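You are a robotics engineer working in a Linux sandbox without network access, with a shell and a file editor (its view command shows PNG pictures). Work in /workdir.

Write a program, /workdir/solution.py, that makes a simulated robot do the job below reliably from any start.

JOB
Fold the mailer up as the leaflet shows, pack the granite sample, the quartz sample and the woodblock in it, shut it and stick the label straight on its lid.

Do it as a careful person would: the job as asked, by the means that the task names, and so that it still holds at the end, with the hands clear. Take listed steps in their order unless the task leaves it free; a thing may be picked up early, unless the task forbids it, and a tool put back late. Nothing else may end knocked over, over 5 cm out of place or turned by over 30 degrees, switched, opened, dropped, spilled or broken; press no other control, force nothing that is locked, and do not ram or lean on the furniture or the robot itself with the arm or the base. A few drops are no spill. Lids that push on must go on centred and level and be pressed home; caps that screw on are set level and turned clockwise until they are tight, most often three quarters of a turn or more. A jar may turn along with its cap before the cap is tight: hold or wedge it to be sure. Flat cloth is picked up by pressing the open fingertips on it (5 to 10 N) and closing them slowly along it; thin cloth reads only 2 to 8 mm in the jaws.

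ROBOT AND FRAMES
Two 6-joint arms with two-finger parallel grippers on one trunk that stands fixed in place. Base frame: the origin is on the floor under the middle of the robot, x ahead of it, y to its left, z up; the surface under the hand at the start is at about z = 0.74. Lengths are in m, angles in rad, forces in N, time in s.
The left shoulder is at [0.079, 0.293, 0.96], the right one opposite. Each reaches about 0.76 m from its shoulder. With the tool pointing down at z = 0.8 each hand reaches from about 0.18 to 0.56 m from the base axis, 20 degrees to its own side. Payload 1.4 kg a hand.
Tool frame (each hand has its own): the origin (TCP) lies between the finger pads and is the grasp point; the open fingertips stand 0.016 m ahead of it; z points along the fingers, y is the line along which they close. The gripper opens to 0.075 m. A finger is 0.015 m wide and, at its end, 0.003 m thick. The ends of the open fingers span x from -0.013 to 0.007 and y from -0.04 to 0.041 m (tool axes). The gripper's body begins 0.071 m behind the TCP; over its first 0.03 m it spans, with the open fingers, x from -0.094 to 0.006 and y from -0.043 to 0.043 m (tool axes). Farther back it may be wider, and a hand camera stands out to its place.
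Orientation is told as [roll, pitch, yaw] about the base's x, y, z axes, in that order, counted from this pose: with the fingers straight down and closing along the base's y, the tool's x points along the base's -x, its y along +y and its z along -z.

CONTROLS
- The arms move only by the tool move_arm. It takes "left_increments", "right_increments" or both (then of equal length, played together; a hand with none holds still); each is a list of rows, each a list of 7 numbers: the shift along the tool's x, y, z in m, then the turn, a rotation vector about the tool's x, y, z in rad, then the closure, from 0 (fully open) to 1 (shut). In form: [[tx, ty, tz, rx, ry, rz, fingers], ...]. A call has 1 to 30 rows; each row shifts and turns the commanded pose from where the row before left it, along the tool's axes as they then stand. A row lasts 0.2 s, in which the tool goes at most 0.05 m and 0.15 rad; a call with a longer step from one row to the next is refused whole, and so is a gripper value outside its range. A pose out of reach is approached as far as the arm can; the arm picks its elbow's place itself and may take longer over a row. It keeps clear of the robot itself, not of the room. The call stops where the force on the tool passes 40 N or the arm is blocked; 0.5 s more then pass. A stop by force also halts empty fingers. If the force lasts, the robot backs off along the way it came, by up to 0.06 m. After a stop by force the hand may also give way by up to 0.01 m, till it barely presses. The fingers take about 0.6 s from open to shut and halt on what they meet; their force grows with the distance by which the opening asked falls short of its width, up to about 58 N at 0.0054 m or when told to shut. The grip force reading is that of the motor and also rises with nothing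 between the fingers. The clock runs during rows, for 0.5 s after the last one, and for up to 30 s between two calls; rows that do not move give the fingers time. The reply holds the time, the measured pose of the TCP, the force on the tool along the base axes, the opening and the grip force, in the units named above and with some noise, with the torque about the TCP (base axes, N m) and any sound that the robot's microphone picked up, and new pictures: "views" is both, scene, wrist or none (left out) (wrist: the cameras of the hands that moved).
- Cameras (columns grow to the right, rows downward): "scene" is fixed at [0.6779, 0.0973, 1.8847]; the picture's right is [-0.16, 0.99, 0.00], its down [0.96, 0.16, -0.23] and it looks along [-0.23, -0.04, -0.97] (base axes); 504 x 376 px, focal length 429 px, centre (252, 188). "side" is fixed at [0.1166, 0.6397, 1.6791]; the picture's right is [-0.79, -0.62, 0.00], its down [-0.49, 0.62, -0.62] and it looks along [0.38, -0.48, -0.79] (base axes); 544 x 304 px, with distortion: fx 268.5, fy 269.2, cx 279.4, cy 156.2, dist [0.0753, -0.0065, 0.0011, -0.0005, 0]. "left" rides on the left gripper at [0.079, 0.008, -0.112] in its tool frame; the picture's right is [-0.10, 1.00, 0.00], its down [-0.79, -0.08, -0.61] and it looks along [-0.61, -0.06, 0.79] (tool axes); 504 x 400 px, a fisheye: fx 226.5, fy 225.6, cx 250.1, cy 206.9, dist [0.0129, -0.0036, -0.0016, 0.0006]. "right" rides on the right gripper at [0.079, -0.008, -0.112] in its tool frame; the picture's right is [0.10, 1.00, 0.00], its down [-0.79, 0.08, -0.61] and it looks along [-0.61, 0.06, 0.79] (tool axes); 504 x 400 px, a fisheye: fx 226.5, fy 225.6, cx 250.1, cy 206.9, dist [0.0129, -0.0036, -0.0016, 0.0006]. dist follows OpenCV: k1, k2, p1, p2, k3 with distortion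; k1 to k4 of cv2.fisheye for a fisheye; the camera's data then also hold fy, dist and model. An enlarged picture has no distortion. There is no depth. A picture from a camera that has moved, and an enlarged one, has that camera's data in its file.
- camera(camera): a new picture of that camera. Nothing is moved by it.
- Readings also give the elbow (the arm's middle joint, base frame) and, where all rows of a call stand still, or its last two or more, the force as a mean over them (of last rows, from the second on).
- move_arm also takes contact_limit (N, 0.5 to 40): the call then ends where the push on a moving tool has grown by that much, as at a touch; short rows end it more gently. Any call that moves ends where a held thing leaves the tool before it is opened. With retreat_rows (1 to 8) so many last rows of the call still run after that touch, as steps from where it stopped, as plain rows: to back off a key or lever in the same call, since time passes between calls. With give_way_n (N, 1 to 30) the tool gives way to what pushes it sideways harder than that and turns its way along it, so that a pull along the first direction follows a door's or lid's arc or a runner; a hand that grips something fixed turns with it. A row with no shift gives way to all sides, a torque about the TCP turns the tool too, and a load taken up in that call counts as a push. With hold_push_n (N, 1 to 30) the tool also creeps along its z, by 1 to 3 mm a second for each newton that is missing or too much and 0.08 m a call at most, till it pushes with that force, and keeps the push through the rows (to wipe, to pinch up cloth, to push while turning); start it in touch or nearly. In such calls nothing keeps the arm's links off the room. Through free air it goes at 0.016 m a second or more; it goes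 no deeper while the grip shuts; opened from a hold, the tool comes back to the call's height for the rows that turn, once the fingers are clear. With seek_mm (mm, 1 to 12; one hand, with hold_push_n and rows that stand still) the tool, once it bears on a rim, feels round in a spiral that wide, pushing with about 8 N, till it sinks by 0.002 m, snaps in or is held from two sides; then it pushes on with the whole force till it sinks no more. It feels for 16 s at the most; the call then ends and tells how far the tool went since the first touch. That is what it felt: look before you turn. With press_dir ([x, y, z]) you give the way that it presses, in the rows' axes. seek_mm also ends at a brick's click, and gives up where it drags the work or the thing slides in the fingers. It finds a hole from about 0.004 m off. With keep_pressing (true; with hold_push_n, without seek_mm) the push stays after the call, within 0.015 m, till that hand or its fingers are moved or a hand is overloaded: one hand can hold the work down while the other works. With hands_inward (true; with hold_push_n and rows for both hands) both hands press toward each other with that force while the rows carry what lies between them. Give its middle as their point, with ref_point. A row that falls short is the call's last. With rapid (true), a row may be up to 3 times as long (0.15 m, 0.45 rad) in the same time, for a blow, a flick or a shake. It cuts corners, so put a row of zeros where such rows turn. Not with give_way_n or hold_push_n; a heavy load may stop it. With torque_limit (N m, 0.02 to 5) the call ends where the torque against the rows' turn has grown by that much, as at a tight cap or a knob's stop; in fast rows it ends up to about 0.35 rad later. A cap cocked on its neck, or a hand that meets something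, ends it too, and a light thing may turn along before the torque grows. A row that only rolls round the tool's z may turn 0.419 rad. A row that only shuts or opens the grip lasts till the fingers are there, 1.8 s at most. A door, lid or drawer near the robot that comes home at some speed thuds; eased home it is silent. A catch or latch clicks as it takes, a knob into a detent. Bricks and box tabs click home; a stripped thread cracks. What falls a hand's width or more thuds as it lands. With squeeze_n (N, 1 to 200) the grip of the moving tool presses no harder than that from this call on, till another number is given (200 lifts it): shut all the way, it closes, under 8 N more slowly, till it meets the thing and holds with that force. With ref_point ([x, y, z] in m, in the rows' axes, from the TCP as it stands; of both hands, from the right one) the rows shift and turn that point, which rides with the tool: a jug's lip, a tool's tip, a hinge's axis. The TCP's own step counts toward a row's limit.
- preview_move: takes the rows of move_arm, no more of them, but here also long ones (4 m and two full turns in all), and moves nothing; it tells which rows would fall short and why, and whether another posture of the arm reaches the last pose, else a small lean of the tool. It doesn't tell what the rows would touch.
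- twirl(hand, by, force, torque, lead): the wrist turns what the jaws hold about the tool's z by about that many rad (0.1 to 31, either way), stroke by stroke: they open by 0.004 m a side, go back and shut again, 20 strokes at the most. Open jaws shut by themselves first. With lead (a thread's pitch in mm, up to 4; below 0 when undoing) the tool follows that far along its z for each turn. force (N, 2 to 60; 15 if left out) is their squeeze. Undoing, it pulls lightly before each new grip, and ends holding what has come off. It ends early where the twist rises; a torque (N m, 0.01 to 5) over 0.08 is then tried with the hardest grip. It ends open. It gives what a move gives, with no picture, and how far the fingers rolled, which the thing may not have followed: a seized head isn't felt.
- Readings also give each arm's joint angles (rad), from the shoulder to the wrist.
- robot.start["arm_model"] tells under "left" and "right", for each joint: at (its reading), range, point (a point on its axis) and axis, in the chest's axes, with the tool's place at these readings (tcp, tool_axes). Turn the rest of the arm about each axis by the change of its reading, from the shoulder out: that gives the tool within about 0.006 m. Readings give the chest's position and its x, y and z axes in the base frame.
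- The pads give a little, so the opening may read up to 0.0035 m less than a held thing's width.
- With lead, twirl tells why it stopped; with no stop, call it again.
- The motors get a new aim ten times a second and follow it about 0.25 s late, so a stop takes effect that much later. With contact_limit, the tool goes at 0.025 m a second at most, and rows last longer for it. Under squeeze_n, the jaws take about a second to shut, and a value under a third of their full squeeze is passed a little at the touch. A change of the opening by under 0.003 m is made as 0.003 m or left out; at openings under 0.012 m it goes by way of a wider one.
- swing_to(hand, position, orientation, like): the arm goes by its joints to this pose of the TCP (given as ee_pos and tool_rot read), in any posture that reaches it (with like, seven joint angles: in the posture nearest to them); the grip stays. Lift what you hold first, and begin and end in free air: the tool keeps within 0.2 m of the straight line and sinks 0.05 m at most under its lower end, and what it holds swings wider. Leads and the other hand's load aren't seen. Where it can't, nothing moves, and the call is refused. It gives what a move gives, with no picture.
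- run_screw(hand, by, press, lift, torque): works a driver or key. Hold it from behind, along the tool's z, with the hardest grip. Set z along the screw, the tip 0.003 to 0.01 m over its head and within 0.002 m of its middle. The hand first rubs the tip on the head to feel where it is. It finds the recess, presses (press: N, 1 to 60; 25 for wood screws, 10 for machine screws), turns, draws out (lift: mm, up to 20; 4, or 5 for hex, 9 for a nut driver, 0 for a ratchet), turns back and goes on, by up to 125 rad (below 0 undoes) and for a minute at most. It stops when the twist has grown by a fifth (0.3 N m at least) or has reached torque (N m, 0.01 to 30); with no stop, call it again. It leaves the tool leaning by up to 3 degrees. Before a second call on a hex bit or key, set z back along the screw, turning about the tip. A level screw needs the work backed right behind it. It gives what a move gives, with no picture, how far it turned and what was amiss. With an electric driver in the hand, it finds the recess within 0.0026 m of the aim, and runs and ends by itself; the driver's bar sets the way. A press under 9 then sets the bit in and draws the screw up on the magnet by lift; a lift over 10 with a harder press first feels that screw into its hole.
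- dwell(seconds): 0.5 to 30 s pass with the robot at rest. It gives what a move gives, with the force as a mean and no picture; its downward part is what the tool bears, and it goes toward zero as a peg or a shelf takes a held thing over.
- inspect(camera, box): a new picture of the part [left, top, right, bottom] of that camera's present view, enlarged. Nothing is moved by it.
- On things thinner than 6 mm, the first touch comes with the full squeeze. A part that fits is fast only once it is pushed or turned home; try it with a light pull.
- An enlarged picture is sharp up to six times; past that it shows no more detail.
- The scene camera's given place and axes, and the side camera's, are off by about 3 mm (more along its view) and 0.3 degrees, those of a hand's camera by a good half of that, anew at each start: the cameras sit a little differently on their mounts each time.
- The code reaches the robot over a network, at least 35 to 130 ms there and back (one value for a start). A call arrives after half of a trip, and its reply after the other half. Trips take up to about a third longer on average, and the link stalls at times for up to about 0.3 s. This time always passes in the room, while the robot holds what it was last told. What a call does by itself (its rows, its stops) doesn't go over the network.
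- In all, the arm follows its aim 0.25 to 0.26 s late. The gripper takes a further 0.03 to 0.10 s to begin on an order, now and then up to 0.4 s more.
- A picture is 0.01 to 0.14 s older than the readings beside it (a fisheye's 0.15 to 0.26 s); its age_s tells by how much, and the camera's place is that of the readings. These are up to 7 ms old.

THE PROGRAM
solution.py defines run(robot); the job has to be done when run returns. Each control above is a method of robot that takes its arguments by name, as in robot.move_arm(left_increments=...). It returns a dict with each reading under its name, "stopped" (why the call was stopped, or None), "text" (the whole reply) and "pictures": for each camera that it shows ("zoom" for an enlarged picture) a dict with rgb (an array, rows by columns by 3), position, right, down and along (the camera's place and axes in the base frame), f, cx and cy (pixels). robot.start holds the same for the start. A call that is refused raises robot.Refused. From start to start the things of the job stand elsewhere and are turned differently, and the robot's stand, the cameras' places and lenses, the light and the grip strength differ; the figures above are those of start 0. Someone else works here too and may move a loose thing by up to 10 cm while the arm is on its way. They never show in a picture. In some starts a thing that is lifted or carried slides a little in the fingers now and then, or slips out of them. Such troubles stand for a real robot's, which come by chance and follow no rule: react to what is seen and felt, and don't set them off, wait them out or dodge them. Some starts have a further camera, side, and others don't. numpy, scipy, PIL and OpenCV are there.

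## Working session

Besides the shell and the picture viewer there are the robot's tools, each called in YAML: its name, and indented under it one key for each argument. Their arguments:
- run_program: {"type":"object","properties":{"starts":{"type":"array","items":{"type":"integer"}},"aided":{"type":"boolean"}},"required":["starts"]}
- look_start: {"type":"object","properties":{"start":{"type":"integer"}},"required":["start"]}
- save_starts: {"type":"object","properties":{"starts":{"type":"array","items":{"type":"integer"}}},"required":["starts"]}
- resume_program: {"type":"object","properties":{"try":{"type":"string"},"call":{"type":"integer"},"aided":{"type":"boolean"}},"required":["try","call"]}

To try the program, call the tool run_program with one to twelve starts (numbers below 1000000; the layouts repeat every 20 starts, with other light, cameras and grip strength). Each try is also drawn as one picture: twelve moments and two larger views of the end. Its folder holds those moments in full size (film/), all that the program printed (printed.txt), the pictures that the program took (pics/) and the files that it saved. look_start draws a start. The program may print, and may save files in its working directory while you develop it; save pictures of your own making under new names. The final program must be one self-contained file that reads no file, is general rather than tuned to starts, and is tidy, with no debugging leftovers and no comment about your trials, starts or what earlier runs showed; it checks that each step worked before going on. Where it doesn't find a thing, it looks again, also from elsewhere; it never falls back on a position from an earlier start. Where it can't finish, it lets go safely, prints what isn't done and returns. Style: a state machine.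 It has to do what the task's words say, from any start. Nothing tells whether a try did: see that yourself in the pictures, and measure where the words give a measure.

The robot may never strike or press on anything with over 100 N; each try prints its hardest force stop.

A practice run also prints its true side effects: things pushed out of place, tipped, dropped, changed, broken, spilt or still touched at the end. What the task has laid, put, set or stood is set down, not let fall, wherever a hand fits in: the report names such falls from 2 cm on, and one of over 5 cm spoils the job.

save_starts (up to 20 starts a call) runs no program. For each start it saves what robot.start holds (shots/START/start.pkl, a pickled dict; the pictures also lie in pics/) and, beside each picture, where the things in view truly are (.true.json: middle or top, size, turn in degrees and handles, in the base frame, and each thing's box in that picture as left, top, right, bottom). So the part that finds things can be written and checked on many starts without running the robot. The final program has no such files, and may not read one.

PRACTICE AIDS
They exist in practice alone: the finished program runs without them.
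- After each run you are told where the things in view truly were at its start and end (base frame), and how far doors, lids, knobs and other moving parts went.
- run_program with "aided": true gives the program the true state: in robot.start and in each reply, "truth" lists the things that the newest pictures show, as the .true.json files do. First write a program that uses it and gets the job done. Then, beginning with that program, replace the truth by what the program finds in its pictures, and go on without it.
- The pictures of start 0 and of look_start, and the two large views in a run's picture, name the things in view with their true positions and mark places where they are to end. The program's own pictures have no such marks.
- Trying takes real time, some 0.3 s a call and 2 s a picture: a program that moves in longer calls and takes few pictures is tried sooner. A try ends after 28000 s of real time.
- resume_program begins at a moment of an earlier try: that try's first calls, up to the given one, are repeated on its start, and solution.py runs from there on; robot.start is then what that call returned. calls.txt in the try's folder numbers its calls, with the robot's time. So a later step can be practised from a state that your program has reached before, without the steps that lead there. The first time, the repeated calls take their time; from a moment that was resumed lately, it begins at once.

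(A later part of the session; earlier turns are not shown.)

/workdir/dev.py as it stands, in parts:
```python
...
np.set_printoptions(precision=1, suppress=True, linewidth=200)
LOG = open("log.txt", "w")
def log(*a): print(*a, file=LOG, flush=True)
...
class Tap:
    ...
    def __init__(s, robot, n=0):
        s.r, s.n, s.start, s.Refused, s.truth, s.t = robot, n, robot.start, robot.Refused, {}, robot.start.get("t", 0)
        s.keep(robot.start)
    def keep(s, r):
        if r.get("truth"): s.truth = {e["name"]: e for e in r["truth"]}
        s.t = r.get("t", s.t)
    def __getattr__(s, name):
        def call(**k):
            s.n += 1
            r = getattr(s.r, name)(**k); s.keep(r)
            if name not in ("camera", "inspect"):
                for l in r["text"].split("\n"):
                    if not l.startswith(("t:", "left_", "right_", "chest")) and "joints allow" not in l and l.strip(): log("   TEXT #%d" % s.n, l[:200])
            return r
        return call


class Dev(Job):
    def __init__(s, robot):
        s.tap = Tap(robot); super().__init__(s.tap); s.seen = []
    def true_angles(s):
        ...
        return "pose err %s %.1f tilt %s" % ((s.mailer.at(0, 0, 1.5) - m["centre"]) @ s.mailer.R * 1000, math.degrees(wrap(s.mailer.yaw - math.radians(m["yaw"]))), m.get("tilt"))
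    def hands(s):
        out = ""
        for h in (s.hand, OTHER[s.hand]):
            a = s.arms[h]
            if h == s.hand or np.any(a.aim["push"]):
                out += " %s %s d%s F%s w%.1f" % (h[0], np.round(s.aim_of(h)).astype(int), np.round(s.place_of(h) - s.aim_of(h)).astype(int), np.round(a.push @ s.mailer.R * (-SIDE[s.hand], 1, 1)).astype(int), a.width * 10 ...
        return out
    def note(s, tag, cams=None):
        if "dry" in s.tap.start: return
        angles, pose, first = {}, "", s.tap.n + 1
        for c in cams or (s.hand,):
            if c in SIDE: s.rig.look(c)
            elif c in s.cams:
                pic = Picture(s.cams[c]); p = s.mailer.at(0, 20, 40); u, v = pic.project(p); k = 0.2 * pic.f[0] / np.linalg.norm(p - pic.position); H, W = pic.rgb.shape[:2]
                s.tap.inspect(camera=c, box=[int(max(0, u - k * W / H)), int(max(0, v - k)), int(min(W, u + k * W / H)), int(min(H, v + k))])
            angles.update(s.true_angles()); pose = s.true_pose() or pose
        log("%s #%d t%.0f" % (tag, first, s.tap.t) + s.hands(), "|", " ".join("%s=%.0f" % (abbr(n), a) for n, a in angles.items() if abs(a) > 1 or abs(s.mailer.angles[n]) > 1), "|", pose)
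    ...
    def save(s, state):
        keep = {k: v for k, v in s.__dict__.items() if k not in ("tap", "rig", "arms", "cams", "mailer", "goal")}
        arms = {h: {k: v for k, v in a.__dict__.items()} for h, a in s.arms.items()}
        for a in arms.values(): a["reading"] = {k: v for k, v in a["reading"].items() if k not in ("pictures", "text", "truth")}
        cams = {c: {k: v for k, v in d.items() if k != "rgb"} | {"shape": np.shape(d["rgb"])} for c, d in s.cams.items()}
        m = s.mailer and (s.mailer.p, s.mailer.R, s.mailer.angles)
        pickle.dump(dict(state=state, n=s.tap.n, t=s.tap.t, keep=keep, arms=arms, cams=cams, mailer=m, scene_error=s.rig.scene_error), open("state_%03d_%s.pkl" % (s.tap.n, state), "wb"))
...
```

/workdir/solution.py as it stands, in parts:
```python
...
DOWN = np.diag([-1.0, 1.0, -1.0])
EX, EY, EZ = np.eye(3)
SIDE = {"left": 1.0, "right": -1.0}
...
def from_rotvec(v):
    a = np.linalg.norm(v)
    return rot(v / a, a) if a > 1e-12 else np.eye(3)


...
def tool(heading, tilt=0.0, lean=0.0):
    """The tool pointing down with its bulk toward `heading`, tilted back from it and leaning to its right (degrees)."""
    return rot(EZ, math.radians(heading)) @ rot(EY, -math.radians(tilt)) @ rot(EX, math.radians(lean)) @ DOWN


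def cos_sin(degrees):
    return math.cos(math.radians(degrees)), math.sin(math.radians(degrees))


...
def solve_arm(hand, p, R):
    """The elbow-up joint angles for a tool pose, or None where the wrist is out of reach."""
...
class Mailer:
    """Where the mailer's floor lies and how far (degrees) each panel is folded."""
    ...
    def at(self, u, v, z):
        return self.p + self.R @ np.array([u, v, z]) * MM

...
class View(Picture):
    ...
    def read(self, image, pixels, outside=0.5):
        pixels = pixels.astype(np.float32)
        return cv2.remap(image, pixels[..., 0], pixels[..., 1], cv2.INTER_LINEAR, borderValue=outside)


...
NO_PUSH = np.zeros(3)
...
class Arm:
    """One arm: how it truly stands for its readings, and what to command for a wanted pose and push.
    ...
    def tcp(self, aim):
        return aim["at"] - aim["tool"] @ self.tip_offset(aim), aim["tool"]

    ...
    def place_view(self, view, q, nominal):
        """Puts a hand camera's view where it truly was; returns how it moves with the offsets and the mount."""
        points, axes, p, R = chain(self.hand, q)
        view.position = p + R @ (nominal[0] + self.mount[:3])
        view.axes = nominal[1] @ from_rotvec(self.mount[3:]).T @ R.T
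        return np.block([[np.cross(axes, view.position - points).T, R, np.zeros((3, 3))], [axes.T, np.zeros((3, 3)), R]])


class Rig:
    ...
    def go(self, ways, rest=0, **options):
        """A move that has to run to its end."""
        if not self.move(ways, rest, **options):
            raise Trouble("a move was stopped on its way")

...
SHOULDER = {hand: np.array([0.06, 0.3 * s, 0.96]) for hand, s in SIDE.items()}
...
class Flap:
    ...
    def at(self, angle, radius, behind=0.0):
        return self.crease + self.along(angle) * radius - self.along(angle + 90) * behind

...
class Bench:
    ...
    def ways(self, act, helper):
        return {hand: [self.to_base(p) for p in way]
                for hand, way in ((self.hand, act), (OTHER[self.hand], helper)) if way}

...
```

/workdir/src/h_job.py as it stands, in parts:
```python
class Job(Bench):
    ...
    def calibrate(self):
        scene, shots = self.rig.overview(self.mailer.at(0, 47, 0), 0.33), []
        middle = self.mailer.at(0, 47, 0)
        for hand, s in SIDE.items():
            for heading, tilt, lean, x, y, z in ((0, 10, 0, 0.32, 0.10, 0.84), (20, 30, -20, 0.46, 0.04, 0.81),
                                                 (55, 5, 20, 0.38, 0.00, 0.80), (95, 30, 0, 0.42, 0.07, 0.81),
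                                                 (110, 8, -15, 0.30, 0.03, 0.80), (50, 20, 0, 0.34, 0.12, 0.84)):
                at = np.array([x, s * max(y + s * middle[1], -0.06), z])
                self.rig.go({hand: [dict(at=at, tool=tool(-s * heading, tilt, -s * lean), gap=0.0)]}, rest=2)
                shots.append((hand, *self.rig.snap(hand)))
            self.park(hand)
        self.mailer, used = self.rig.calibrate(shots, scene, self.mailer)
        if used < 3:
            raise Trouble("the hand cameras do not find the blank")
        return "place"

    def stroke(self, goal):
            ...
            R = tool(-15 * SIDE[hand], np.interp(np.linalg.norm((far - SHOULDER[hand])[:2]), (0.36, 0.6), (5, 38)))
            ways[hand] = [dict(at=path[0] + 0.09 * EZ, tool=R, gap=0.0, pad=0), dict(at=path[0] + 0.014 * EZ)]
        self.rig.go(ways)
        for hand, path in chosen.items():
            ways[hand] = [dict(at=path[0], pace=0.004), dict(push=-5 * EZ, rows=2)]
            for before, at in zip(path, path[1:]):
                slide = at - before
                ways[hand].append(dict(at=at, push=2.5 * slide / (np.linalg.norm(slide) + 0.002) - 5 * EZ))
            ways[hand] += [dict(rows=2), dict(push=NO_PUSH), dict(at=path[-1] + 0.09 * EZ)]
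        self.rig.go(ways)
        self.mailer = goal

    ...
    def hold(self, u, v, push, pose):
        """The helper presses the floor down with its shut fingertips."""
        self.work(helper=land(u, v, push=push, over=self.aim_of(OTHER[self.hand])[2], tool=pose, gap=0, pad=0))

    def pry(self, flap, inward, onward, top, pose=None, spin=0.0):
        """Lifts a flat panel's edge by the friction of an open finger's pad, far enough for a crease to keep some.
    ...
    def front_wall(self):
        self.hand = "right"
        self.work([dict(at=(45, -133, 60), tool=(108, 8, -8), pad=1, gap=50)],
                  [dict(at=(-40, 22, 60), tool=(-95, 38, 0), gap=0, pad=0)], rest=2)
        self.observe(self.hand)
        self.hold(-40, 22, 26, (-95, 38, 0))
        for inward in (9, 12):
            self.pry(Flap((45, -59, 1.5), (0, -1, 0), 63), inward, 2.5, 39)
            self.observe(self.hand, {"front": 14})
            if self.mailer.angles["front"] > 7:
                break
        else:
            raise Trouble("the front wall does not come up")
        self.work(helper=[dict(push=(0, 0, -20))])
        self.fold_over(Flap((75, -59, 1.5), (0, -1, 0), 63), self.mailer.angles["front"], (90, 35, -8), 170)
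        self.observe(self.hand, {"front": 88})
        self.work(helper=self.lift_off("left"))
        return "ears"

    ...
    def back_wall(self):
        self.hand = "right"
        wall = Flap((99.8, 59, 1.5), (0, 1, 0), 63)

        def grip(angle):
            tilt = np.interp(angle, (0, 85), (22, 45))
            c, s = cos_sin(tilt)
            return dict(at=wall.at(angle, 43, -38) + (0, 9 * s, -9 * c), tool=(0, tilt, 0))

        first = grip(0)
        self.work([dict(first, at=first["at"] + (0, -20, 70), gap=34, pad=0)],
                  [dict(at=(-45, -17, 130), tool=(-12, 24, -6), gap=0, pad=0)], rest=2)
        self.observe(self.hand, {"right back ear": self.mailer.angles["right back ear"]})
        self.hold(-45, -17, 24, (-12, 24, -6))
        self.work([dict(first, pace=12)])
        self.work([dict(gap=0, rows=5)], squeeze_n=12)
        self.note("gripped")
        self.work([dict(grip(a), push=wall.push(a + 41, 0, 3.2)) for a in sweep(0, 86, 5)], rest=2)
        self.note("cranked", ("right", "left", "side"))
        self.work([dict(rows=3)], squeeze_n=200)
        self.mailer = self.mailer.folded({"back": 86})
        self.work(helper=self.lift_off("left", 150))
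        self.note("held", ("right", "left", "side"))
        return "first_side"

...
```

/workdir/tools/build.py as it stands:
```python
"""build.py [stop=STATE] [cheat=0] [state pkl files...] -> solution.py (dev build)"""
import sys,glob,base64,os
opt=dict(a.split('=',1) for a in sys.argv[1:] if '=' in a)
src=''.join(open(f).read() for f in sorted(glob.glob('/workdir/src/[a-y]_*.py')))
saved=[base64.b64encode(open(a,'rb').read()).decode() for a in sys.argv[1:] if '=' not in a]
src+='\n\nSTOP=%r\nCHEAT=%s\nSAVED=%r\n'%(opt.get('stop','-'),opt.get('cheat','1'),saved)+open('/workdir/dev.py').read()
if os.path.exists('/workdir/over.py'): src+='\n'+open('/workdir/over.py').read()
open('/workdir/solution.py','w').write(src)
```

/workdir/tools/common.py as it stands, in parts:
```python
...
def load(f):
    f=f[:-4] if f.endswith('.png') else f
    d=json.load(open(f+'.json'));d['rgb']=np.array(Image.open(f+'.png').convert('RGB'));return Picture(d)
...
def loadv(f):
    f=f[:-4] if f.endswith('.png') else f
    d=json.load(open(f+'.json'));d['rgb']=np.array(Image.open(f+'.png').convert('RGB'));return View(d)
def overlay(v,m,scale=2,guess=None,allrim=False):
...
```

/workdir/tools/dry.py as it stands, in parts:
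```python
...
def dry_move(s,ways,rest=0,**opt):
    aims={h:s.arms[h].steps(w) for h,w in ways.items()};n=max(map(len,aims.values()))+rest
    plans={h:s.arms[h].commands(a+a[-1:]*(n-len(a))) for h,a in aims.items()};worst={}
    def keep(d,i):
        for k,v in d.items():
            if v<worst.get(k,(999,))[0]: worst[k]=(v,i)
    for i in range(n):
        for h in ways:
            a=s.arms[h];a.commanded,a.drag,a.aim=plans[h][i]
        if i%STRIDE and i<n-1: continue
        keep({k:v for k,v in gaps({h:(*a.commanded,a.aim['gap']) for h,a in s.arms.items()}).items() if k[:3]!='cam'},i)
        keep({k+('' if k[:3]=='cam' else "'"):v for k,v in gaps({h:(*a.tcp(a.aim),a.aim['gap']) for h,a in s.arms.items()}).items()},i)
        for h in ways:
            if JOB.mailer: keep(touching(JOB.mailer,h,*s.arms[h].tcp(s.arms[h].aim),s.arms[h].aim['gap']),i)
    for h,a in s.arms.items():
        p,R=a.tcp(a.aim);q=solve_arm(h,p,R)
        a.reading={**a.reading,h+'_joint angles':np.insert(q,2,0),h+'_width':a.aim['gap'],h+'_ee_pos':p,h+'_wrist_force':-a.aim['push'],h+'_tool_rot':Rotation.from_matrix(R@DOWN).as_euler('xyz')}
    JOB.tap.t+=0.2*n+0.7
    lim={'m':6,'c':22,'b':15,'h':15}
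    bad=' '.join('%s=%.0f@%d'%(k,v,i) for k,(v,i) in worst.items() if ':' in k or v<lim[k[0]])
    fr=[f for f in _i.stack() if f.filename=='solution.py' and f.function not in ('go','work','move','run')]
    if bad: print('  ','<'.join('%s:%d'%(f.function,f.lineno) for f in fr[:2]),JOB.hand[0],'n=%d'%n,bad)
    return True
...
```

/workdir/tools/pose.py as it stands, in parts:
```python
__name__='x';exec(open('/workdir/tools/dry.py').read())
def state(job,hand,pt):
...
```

```bash
cd /workdir; python3 - <<'E'
s=open('src/h_job.py').read()
a=s.index('        middle = self.mailer.at(0, 47, 0)\n');b=s.index('                shots.append')
s=s[:a]+'''        for hand, s in SIDE.items():
            x, y, _ = self.mailer.at(0, 47, 0) - SHOULDER[hand]
            bearing = np.clip(-s * math.degrees(math.atan2(y, x)), 0, 42)
            for swing, heading, tilt, lean, far, z in (
                    (-10, -40, 10, 0, 0.32, 0.84), (0, -15, 30, -20, 0.46, 0.81), (5, 15, 10, 18, 0.38, 0.80),
                    (-10, 60, 30, 0, 0.41, 0.81), (16, 60, 8, -15, 0.35, 0.80), (0, 10, 20, 0, 0.33, 0.84)):
                out = np.array(cos_sin(-s * (bearing + swing))) * min(far, math.hypot(x, y) + 0.04)
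                pose = tool(-s * (bearing + swing + heading), tilt, -s * lean)
                self.rig.go({hand: [dict(at=np.r_[SHOULDER[hand][:2] + out, z], tool=pose, gap=0.0)]}, rest=2)
'''+s[b:]
s=s.replace('''            ways[hand] += [dict(rows=2), dict(push=NO_PUSH), dict(at=path[-1] + 0.09 * EZ)]
        self.rig.go(ways)
''','''        self.rig.go(ways, rest=1)
        self.note("slid")
        for hand, path in chosen.items():
            short = (path[-1] - self.arms[hand].tip) * (1, 1, 0)
            ways[hand] = [dict(at=path[-1] + short, rows=2), dict(rows=2), dict(at=path[-1], push=NO_PUSH),
                          dict(at=path[-1] + 0.09 * EZ)]
        self.rig.go(ways)
''')
s=s.replace('''tool=pose, gap=0, pad=0))
''','''tool=pose, gap=0, pad=0))
        self.note("hold")
''')
s=s.replace("self.hold(-40, 22, 26,","self.hold(-40, 22, 22,").replace("self.hold(-45, -17, 24,","self.hold(-45, -17, 21,").replace("dict(push=(0, 0, -20))])","dict(push=(0, 0, -18))])")
open('src/h_job.py','w').write(s)
s=open('dev.py').read()
s=s.replace('''            r = getattr(s.r, name)(**k); s.keep(r)
''','''            r = getattr(s.r, name)(**k); s.keep(r)
            rec = {q: v for q, v in r.items() if q not in ("pictures",)}
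            rec.update(n=s.n, call=name, opts={q: v for q, v in k.items() if "incr" not in q}, cams=list(r.get("pictures") or []))
            j = s.job
            if j and j.mailer: rec.update(mailer=(j.mailer.p, j.mailer.R, dict(j.mailer.angles)), hand=j.hand, scene_error=j.rig.scene_error,
                arms={h: dict(offsets=a.offsets, mount=a.mount, shift=a.shift, camera=a.camera, q=a.true_angles - a.offsets, aim=a.aim) for h, a in j.arms.items()})
            pickle.dump(rec, TRACE); TRACE.flush()
''').replace('LOG = open("log.txt", "w")','LOG = open("log.txt", "w"); TRACE = open("trace.pkl", "wb")').replace('''        s.keep(robot.start)
''','''        s.keep(robot.start); s.job = None
''').replace("super().__init__(s.tap); s.seen = []","super().__init__(s.tap); s.tap.job = s")
s=s.replace('''            if h == s.hand or np.any(a.aim["push"]):''','''            if (h == s.hand and not only_helper) or np.any(a.aim["push"]):''').replace("def hands(s):","def hands(s, only_helper=False):")
s=s.replace('''        angles, pose, first = {}, "", s.tap.n + 1
''','''        if tag in ("hold", "slid"): return log(tag + s.hands(True))
        angles, pose, first = {}, "", s.tap.n + 1
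''')
open('dev.py','w').write(s)
s=open('tools/dry.py').read()
s=s.replace("p,R=a.tcp(a.aim);q=solve_arm(h,p,R)\n        a.reading","p,R=a.tcp(a.aim);q=solve_arm(h,p,R)\n        a.reading")
open('tools/dry.py','w').write(s)
E
cat >> tools/common.py <<'E'
def trace(run):
    """calls of a dev run; pictures get their file as rec['file']"""
    d=glob.glob('/workdir/runs/%s*'%run)[0] if not run.startswith('/') else run;out=[]
    with open(d+'/trace.pkl','rb') as f:
        while True:
            try: out.append(pickle.load(f))
            except EOFError: break
    fs=[f for f in sorted(glob.glob(d+'/pics/*.png'),key=lambda f:int(os.path.basename(f).split('_')[0]))]
    pics=[r for r in out if r['cams']]
    for r,f in zip(pics[::-1],fs[::-1]):
        assert f.endswith(r['cams'][0]+'.png'),(f,r['cams']);r['file']=f
    return {r['n']:r for r in out}
def placed(rec):
    """the view of a traced picture, where the program took it to be"""
    v=loadv(rec['file']);c=rec['cams'][0]
    if c in SIDE:
        a=Arm.__new__(Arm);a.hand=c;a.home=solve_arm(c,np.array([0.38,0.3*SIDE[c],0.85]),DOWN);a.__dict__.update({k:x for k,x in rec['arms'][c].items() if k!='q'});a.place_view(v,rec['arms'][c]['q'])
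    elif rec['opts'].get('camera')=='scene':
        v.position=v.position+rec['scene_error'][:3];v.axes=v.axes@from_rotvec(rec['scene_error'][3:]).T
    return v
E
cat > tools/see.py <<'E'
"""see.py cols scale RUN:n,n,.. [RUN:n..] -> view/a.png (pictures by call number)"""
exec(open('/workdir/tools/common.py').read())
cols,scale=int(sys.argv[1]),float(sys.argv[2]);ims=[]
for a in sys.argv[3:]:
    run,ns=a.split(':');tr=trace(run)
    for n in ns.split(','):
        over=n.endswith('o');r=tr[int(n.rstrip('o'))]
        im=overlay(placed(r),Mailer(*r['mailer']),1,allrim=True) if over else Image.open(r['file']).convert('RGB')
        if r['cams'][0] in SIDE: im=im.rotate(180)
        im=im.resize((int(im.width*scale),int(im.height*scale)),Image.BICUBIC);ImageDraw.Draw(im).text((3,3),'%s #%s %s'%(run,n,r['opts'].get('camera')),fill=(255,255,0));ims.append(im)
W,H=max(i.width for i in ims),max(i.height for i in ims)
M=Image.new('RGB',(W*min(cols,len(ims)),H*-(-len(ims)//cols)))
for k,im in enumerate(ims): M.paste(im,(k%cols*W,k//cols*H))
M.save('/workdir/view/a.png')
E
python3 tools/build.py; python3 tools/dry.py place 0.40,0.11,-80 stop=ears
```

```text
-- 0.40,0.11,-80
place 10 s
   pry:874<front_wall:901 r n=31 hh=7@12 r:fron=-3@12
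   fold_over:886<front_wall:908 r n=20 r:fron=-3@10
front_wall 30 s
```

run_program:
  starts: [2,18,1]
  aided: true

```text
start 2: the program ran to its end; ended at 127 s after 107 calls; force stops 1, the hardest at 40 N; side effects: none; picture: runs/017_start2/film.png
truly, at the start (base frame, m): mailer middle [0.415, 0.061, 0.741], turned -70.0 degrees; granite sample middle [0.54, 0.474, 0.749], turned 45.0 degrees; mailer inside top [0.418, 0.063, 0.743], turned -70.0 degrees; quartz sample middle [0.612, 0.324, 0.749], turned 15.0 degrees; woodblock middle [0.342, -0.261, 0.749], turned -23.0 degrees; label middle [0.596, -0.253, 0.815], turned -88.0 degrees; mailer right front ear middle [0.373, -0.088, 0.741], turned to -0.0 degrees (shut 90.0, open 0.0); mailer front wall middle [0.33, 0.031, 0.741], turned to 0.0 degrees (shut 90.0, open 0.0); mailer right outer wall middle [0.46, -0.066, 0.741], turned to -0.0 degrees (shut 90.0, open 0.0); mailer right wall top middle [0.472, -0.099, 0.741], turned to 0.0 degrees (shut 90.0, open 0.0); mailer right inner wall middle [0.484, -0.131, 0.741], turned to 0.0 degrees (shut 90.0, open 0.0); mailer right back ear middle [0.541, -0.027, 0.741], turned to 0.0 degrees (shut 90.0, open 0.0); mailer left front ear middle [0.288, 0.15, 0.741], turned to -0.0 degrees (shut 90.0, open 0.0); mailer back wall middle [0.5, 0.092, 0.741], turned to -0.0 degrees (shut 90.0, open 0.0); mailer left inner wall middle [0.345, 0.253, 0.741], turned to 0.0 degrees (shut 90.0, open 0.0); mailer left outer wall middle [0.369, 0.188, 0.741], turned to -0.0 degrees (shut 90.0, open 0.0)
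truly, at the end (base frame, m): mailer middle [0.406, 0.058, 0.741], turned -85.0 degrees; granite sample middle [0.54, 0.474, 0.749], turned 45.0 degrees; mailer inside top [0.41, 0.058, 0.743], turned -85.0 degrees; quartz sample middle [0.612, 0.324, 0.749], turned 15.0 degrees; woodblock middle [0.342, -0.261, 0.749], turned -23.0 degrees; label middle [0.596, -0.253, 0.815], turned -88.0 degrees; mailer front wall middle [0.316, 0.051, 0.742], turned to 0.0 degrees (shut 90.0, open 0.0); mailer left outer wall middle [0.395, 0.193, 0.742], turned to 0.4 degrees (shut 90.0, open 0.0); mailer right front ear middle [0.328, -0.075, 0.742], turned to 0.0 degrees (shut 90.0, open 0.0); mailer back wall middle [0.496, 0.066, 0.742], turned to 0.0 degrees (shut 90.0, open 0.0); mailer left back ear middle [0.484, 0.191, 0.742], turned to 0.1 degrees (shut 90.0, open 0.0); mailer left wall top middle [0.392, 0.227, 0.742], turned to 0.2 degrees (shut 90.0, open 0.0); mailer left front ear middle [0.307, 0.176, 0.742], turned to 0.1 degrees (shut 90.0, open 0.0); mailer right outer wall middle [0.417, -0.076, 0.742], turned to 0.2 degrees (shut 90.0, open 0.0); mailer left inner wall middle [0.389, 0.261, 0.742], turned to -0.0 degrees (shut 90.0, open 0.0); mailer right wall top middle [0.42, -0.111, 0.742], turned to 0.4 degrees (shut 90.0, open 0.0)
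truly, parts that move: mailer right front ear turns from 90 (shut) to 0 (open) degrees: -0 at the start, -0 to -0 on the way, 0 at the end; mailer front wall turns from 90 (shut) to 0 (open) degrees: 0 at the start, 0 to 0.1 on the way, 0 at the end; mailer right outer wall turns from 90 (shut) to 0 (open) degrees: -0 at the start, -0 to 0.2 on the way, 0.2 at the end; mailer right wall top turns from 90 (shut) to 0 (open) degrees: 0 at the start, 0 to 0.4 on the way, 0.4 at the end; mailer right inner wall turns from 90 (shut) to 0 (open) degrees: 0 at the start, 0 to 0 on the way, -0 at the end; mailer right back ear turns from 90 (shut) to 0 (open) degrees: 0 at the start, 0 to 0 on the way, 0 at the end; mailer left front ear turns from 90 (shut) to 0 (open) degrees: -0 at the start, -0 to 0.1 on the way, 0.1 at the end; mailer back wall turns from 90 (shut) to 0 (open) degrees: -0 at the start, -0 to -0 on the way, 0 at the end
FAILED in front_wall a move was stopped on its way

start 18: the program ran to its end; ended at 134 s after 114 calls; force stops 1, the hardest at 40 N; side effects: sample box is still touched; picture: runs/017_start18/film.png
truly, at the start (base frame, m): mailer middle [0.455, 0.194, 0.741], turned -84.0 degrees; granite sample middle [0.389, 0.473, 0.749], turned 37.0 degrees; mailer inside top [0.459, 0.194, 0.743], turned -84.0 degrees; quartz sample middle [0.538, 0.426, 0.749], turned 91.0 degrees; woodblock middle [0.364, -0.202, 0.749], turned 129.0 degrees; label middle [0.689, -0.212, 0.815], turned -67.0 degrees; mailer right front ear middle [0.378, 0.06, 0.741], turned to -0.0 degrees (shut 90.0, open 0.0); mailer left front ear middle [0.354, 0.311, 0.741], turned to -0.0 degrees (shut 90.0, open 0.0); mailer front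 wall middle [0.365, 0.185, 0.741], turned to 0.0 degrees (shut 90.0, open 0.0); mailer left outer wall middle [0.442, 0.328, 0.741], turned to -0.0 degrees (shut 90.0, open 0.0); mailer right inner wall middle [0.474, -0.009, 0.741], turned to 0.0 degrees (shut 90.0, open 0.0); mailer right wall top middle [0.471, 0.025, 0.741], turned to 0.0 degrees (shut 90.0, open 0.0); mailer left wall top middle [0.439, 0.363, 0.741], turned to 0.0 degrees (shut 90.0, open 0.0); mailer right outer wall middle [0.468, 0.06, 0.741], turned to -0.0 degrees (shut 90.0, open 0.0); mailer left inner wall middle [0.435, 0.397, 0.741], turned to 0.0 degrees (shut 90.0, open 0.0); mailer left back ear middle [0.532, 0.328, 0.741], turned to 0.0 degrees (shut 90.0, open 0.0)
truly, at the end (base frame, m): mailer middle [0.4, 0.098, 0.741], turned -87.0 degrees; granite sample middle [0.389, 0.473, 0.749], turned 37.0 degrees; mailer inside top [0.404, 0.099, 0.743], turned -87.0 degrees; quartz sample middle [0.538, 0.426, 0.749], turned 91.0 degrees; woodblock middle [0.364, -0.202, 0.749], turned 129.0 degrees; label middle [0.689, -0.212, 0.815], turned -67.0 degrees; mailer front wall middle [0.309, 0.094, 0.741], turned to -0.0 degrees (shut 90.0, open 0.0); mailer back wall middle [0.49, 0.103, 0.741], turned to -0.0 degrees (shut 90.0, open 0.0); mailer left outer wall middle [0.393, 0.233, 0.742], turned to 0.1 degrees (shut 90.0, open 0.0); mailer right front ear middle [0.317, -0.032, 0.742], turned to 0.0 degrees (shut 90.0, open 0.0); mailer left back ear middle [0.482, 0.229, 0.742], turned to 0.1 degrees (shut 90.0, open 0.0); mailer left wall top middle [0.391, 0.268, 0.742], turned to 0.2 degrees (shut 90.0, open 0.0); mailer left front ear middle [0.304, 0.22, 0.742], turned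 to 0.3 degrees (shut 90.0, open 0.0); mailer right outer wall middle [0.407, -0.036, 0.742], turned to 0.0 degrees (shut 90.0, open 0.0); mailer left inner wall middle [0.389, 0.302, 0.742], turned to -0.0 degrees (shut 90.0, open 0.0); mailer right wall top middle [0.408, -0.071, 0.742], turned to 0.3 degrees (shut 90.0, open 0.0)
truly, parts that move: mailer right front ear turns from 90 (shut) to 0 (open) degrees: -0 at the start, -0 to -0 on the way, 0 at the end; mailer left front ear turns from 90 (shut) to 0 (open) degrees: -0 at the start, -0 to 0.3 on the way, 0.3 at the end; mailer front wall turns from 90 (shut) to 0 (open) degrees: 0 at the start, 0 to 0.1 on the way, -0 at the end; mailer left outer wall turns from 90 (shut) to 0 (open) degrees: -0 at the start, -0 to 0.1 on the way, 0.1 at the end; mailer right inner wall turns from 90 (shut) to 0 (open) degrees: 0 at the start, 0 to 0 on the way, -0 at the end; mailer right wall top turns from 90 (shut) to 0 (open) degrees: 0 at the start, 0 to 0.4 on the way, 0.3 at the end; mailer left wall top turns from 90 (shut) to 0 (open) degrees: 0 at the start, 0 to 0.3 on the way, 0.2 at the end; mailer right outer wall turns from 90 (shut) to 0 (open) degrees: -0 at the start, -0 to 0.1 on the way, 0 at the end
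FAILED in front_wall a move was stopped on its way

start 1: the program ran to its end; ended at 125 s after 103 calls; force stops 1, the hardest at 40 N; side effects: sample box is still touched; picture: runs/017_start1/film.png
truly, at the start (base frame, m): mailer middle [0.349, 0.118, 0.741], turned -74.0 degrees; granite sample middle [0.378, 0.472, 0.749], turned 8.0 degrees; mailer inside top [0.353, 0.119, 0.743], turned -74.0 degrees; quartz sample middle [0.514, 0.456, 0.749], turned 43.0 degrees; woodblock middle [0.255, -0.219, 0.749], turned 59.0 degrees; label middle [0.393, -0.308, 0.815], turned -99.0 degrees; mailer right front ear middle [0.298, -0.028, 0.741], turned to -0.0 degrees (shut 90.0, open 0.0); mailer front wall middle [0.262, 0.093, 0.741], turned to 0.0 degrees (shut 90.0, open 0.0); mailer right outer wall middle [0.386, -0.012, 0.741], turned to -0.0 degrees (shut 90.0, open 0.0); mailer right wall top middle [0.395, -0.046, 0.741], turned to 0.0 degrees (shut 90.0, open 0.0); mailer right inner wall middle [0.405, -0.079, 0.741], turned to 0.0 degrees (shut 90.0, open 0.0); mailer left wall top middle [0.302, 0.281, 0.741], turned to 0.0 degrees (shut 90.0, open 0.0); mailer left inner wall middle [0.293, 0.314, 0.741], turned to 0.0 degrees (shut 90.0, open 0.0); mailer left outer wall middle [0.312, 0.248, 0.741], turned to -0.0 degrees (shut 90.0, open 0.0); mailer left back ear middle [0.4, 0.264, 0.741], turned to 0.0 degrees (shut 90.0, open 0.0); mailer left front ear middle [0.229, 0.215, 0.741], turned to -0.0 degrees (shut 90.0, open 0.0)
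truly, at the end (base frame, m): mailer middle [0.4, 0.083, 0.741], turned -85.0 degrees; granite sample middle [0.378, 0.472, 0.749], turned 8.0 degrees; mailer inside top [0.404, 0.083, 0.743], turned -85.0 degrees; quartz sample middle [0.514, 0.456, 0.749], turned 43.0 degrees; woodblock middle [0.255, -0.219, 0.749], turned 59.0 degrees; label middle [0.393, -0.308, 0.815], turned -99.0 degrees; mailer front wall middle [0.31, 0.075, 0.742], turned to 0.5 degrees (shut 90.0, open 0.0); mailer left outer wall middle [0.388, 0.217, 0.742], turned to 0.4 degrees (shut 90.0, open 0.0); mailer right front ear middle [0.323, -0.051, 0.742], turned to 0.0 degrees (shut 90.0, open 0.0); mailer back wall middle [0.491, 0.092, 0.742], turned to 0.1 degrees (shut 90.0, open 0.0); mailer left back ear middle [0.477, 0.217, 0.742], turned to 0.4 degrees (shut 90.0, open 0.0); mailer left wall top middle [0.384, 0.252, 0.742], turned to 0.4 degrees (shut 90.0, open 0.0); mailer left front ear middle [0.3, 0.2, 0.742], turned to 0.5 degrees (shut 90.0, open 0.0); mailer right outer wall middle [0.413, -0.051, 0.742], turned to 0.2 degrees (shut 90.0, open 0.0); mailer left inner wall middle [0.381, 0.286, 0.742], turned to 0.0 degrees (shut 90.0, open 0.0); mailer right wall top middle [0.416, -0.086, 0.742], turned to 0.2 degrees (shut 90.0, open 0.0)
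truly, parts that move: mailer right front ear turns from 90 (shut) to 0 (open) degrees: -0 at the start, -0 to -0 on the way, 0 at the end; mailer front wall turns from 90 (shut) to 0 (open) degrees: 0 at the start, 0 to 0.5 on the way, 0.5 at the end; mailer right outer wall turns from 90 (shut) to 0 (open) degrees: -0 at the start, -0 to 0.2 on the way, 0.2 at the end; mailer right wall top turns from 90 (shut) to 0 (open) degrees: 0 at the start, 0 to 0.3 on the way, 0.2 at the end; mailer right inner wall turns from 90 (shut) to 0 (open) degrees: 0 at the start, 0 to 0 on the way, 0 at the end; mailer left wall top turns from 90 (shut) to 0 (open) degrees: 0 at the start, 0 to 0.4 on the way, 0.4 at the end; mailer left inner wall turns from 90 (shut) to 0 (open) degrees: 0 at the start, 0 to 0 on the way, 0 at the end; mailer left outer wall turns from 90 (shut) to 0 (open) degrees: -0 at the start, -0 to 0.4 on the way, 0.4 at the end
FAILED in front_wall a move was stopped on its way
```

```bash
cd /workdir; ls; ls runs | tail -8; wc -l src/*.py dev.py tools/*.py
```

```text
dev.py
exp
old
pics
runs
shots
solution.py
src
start0
tools
view
015_start3
016_start1
016_start17
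016_start18
016_start2
017_start1
017_start18
017_start2
  102 src/a_kin.py
   55 src/b_cam.py
  125 src/c_model.py
  124 src/d_track.py
  267 src/e_rig.py
  104 src/g_work.py
  278 src/h_job.py
  105 dev.py
   32 tools/body.py
    8 tools/build.py
   30 tools/cal.py
   61 tools/common.py
   80 tools/dry.py
   18 tools/geo.py
   14 tools/mont.py
   41 tools/pose.py
   14 tools/see.py
 1458 total
```

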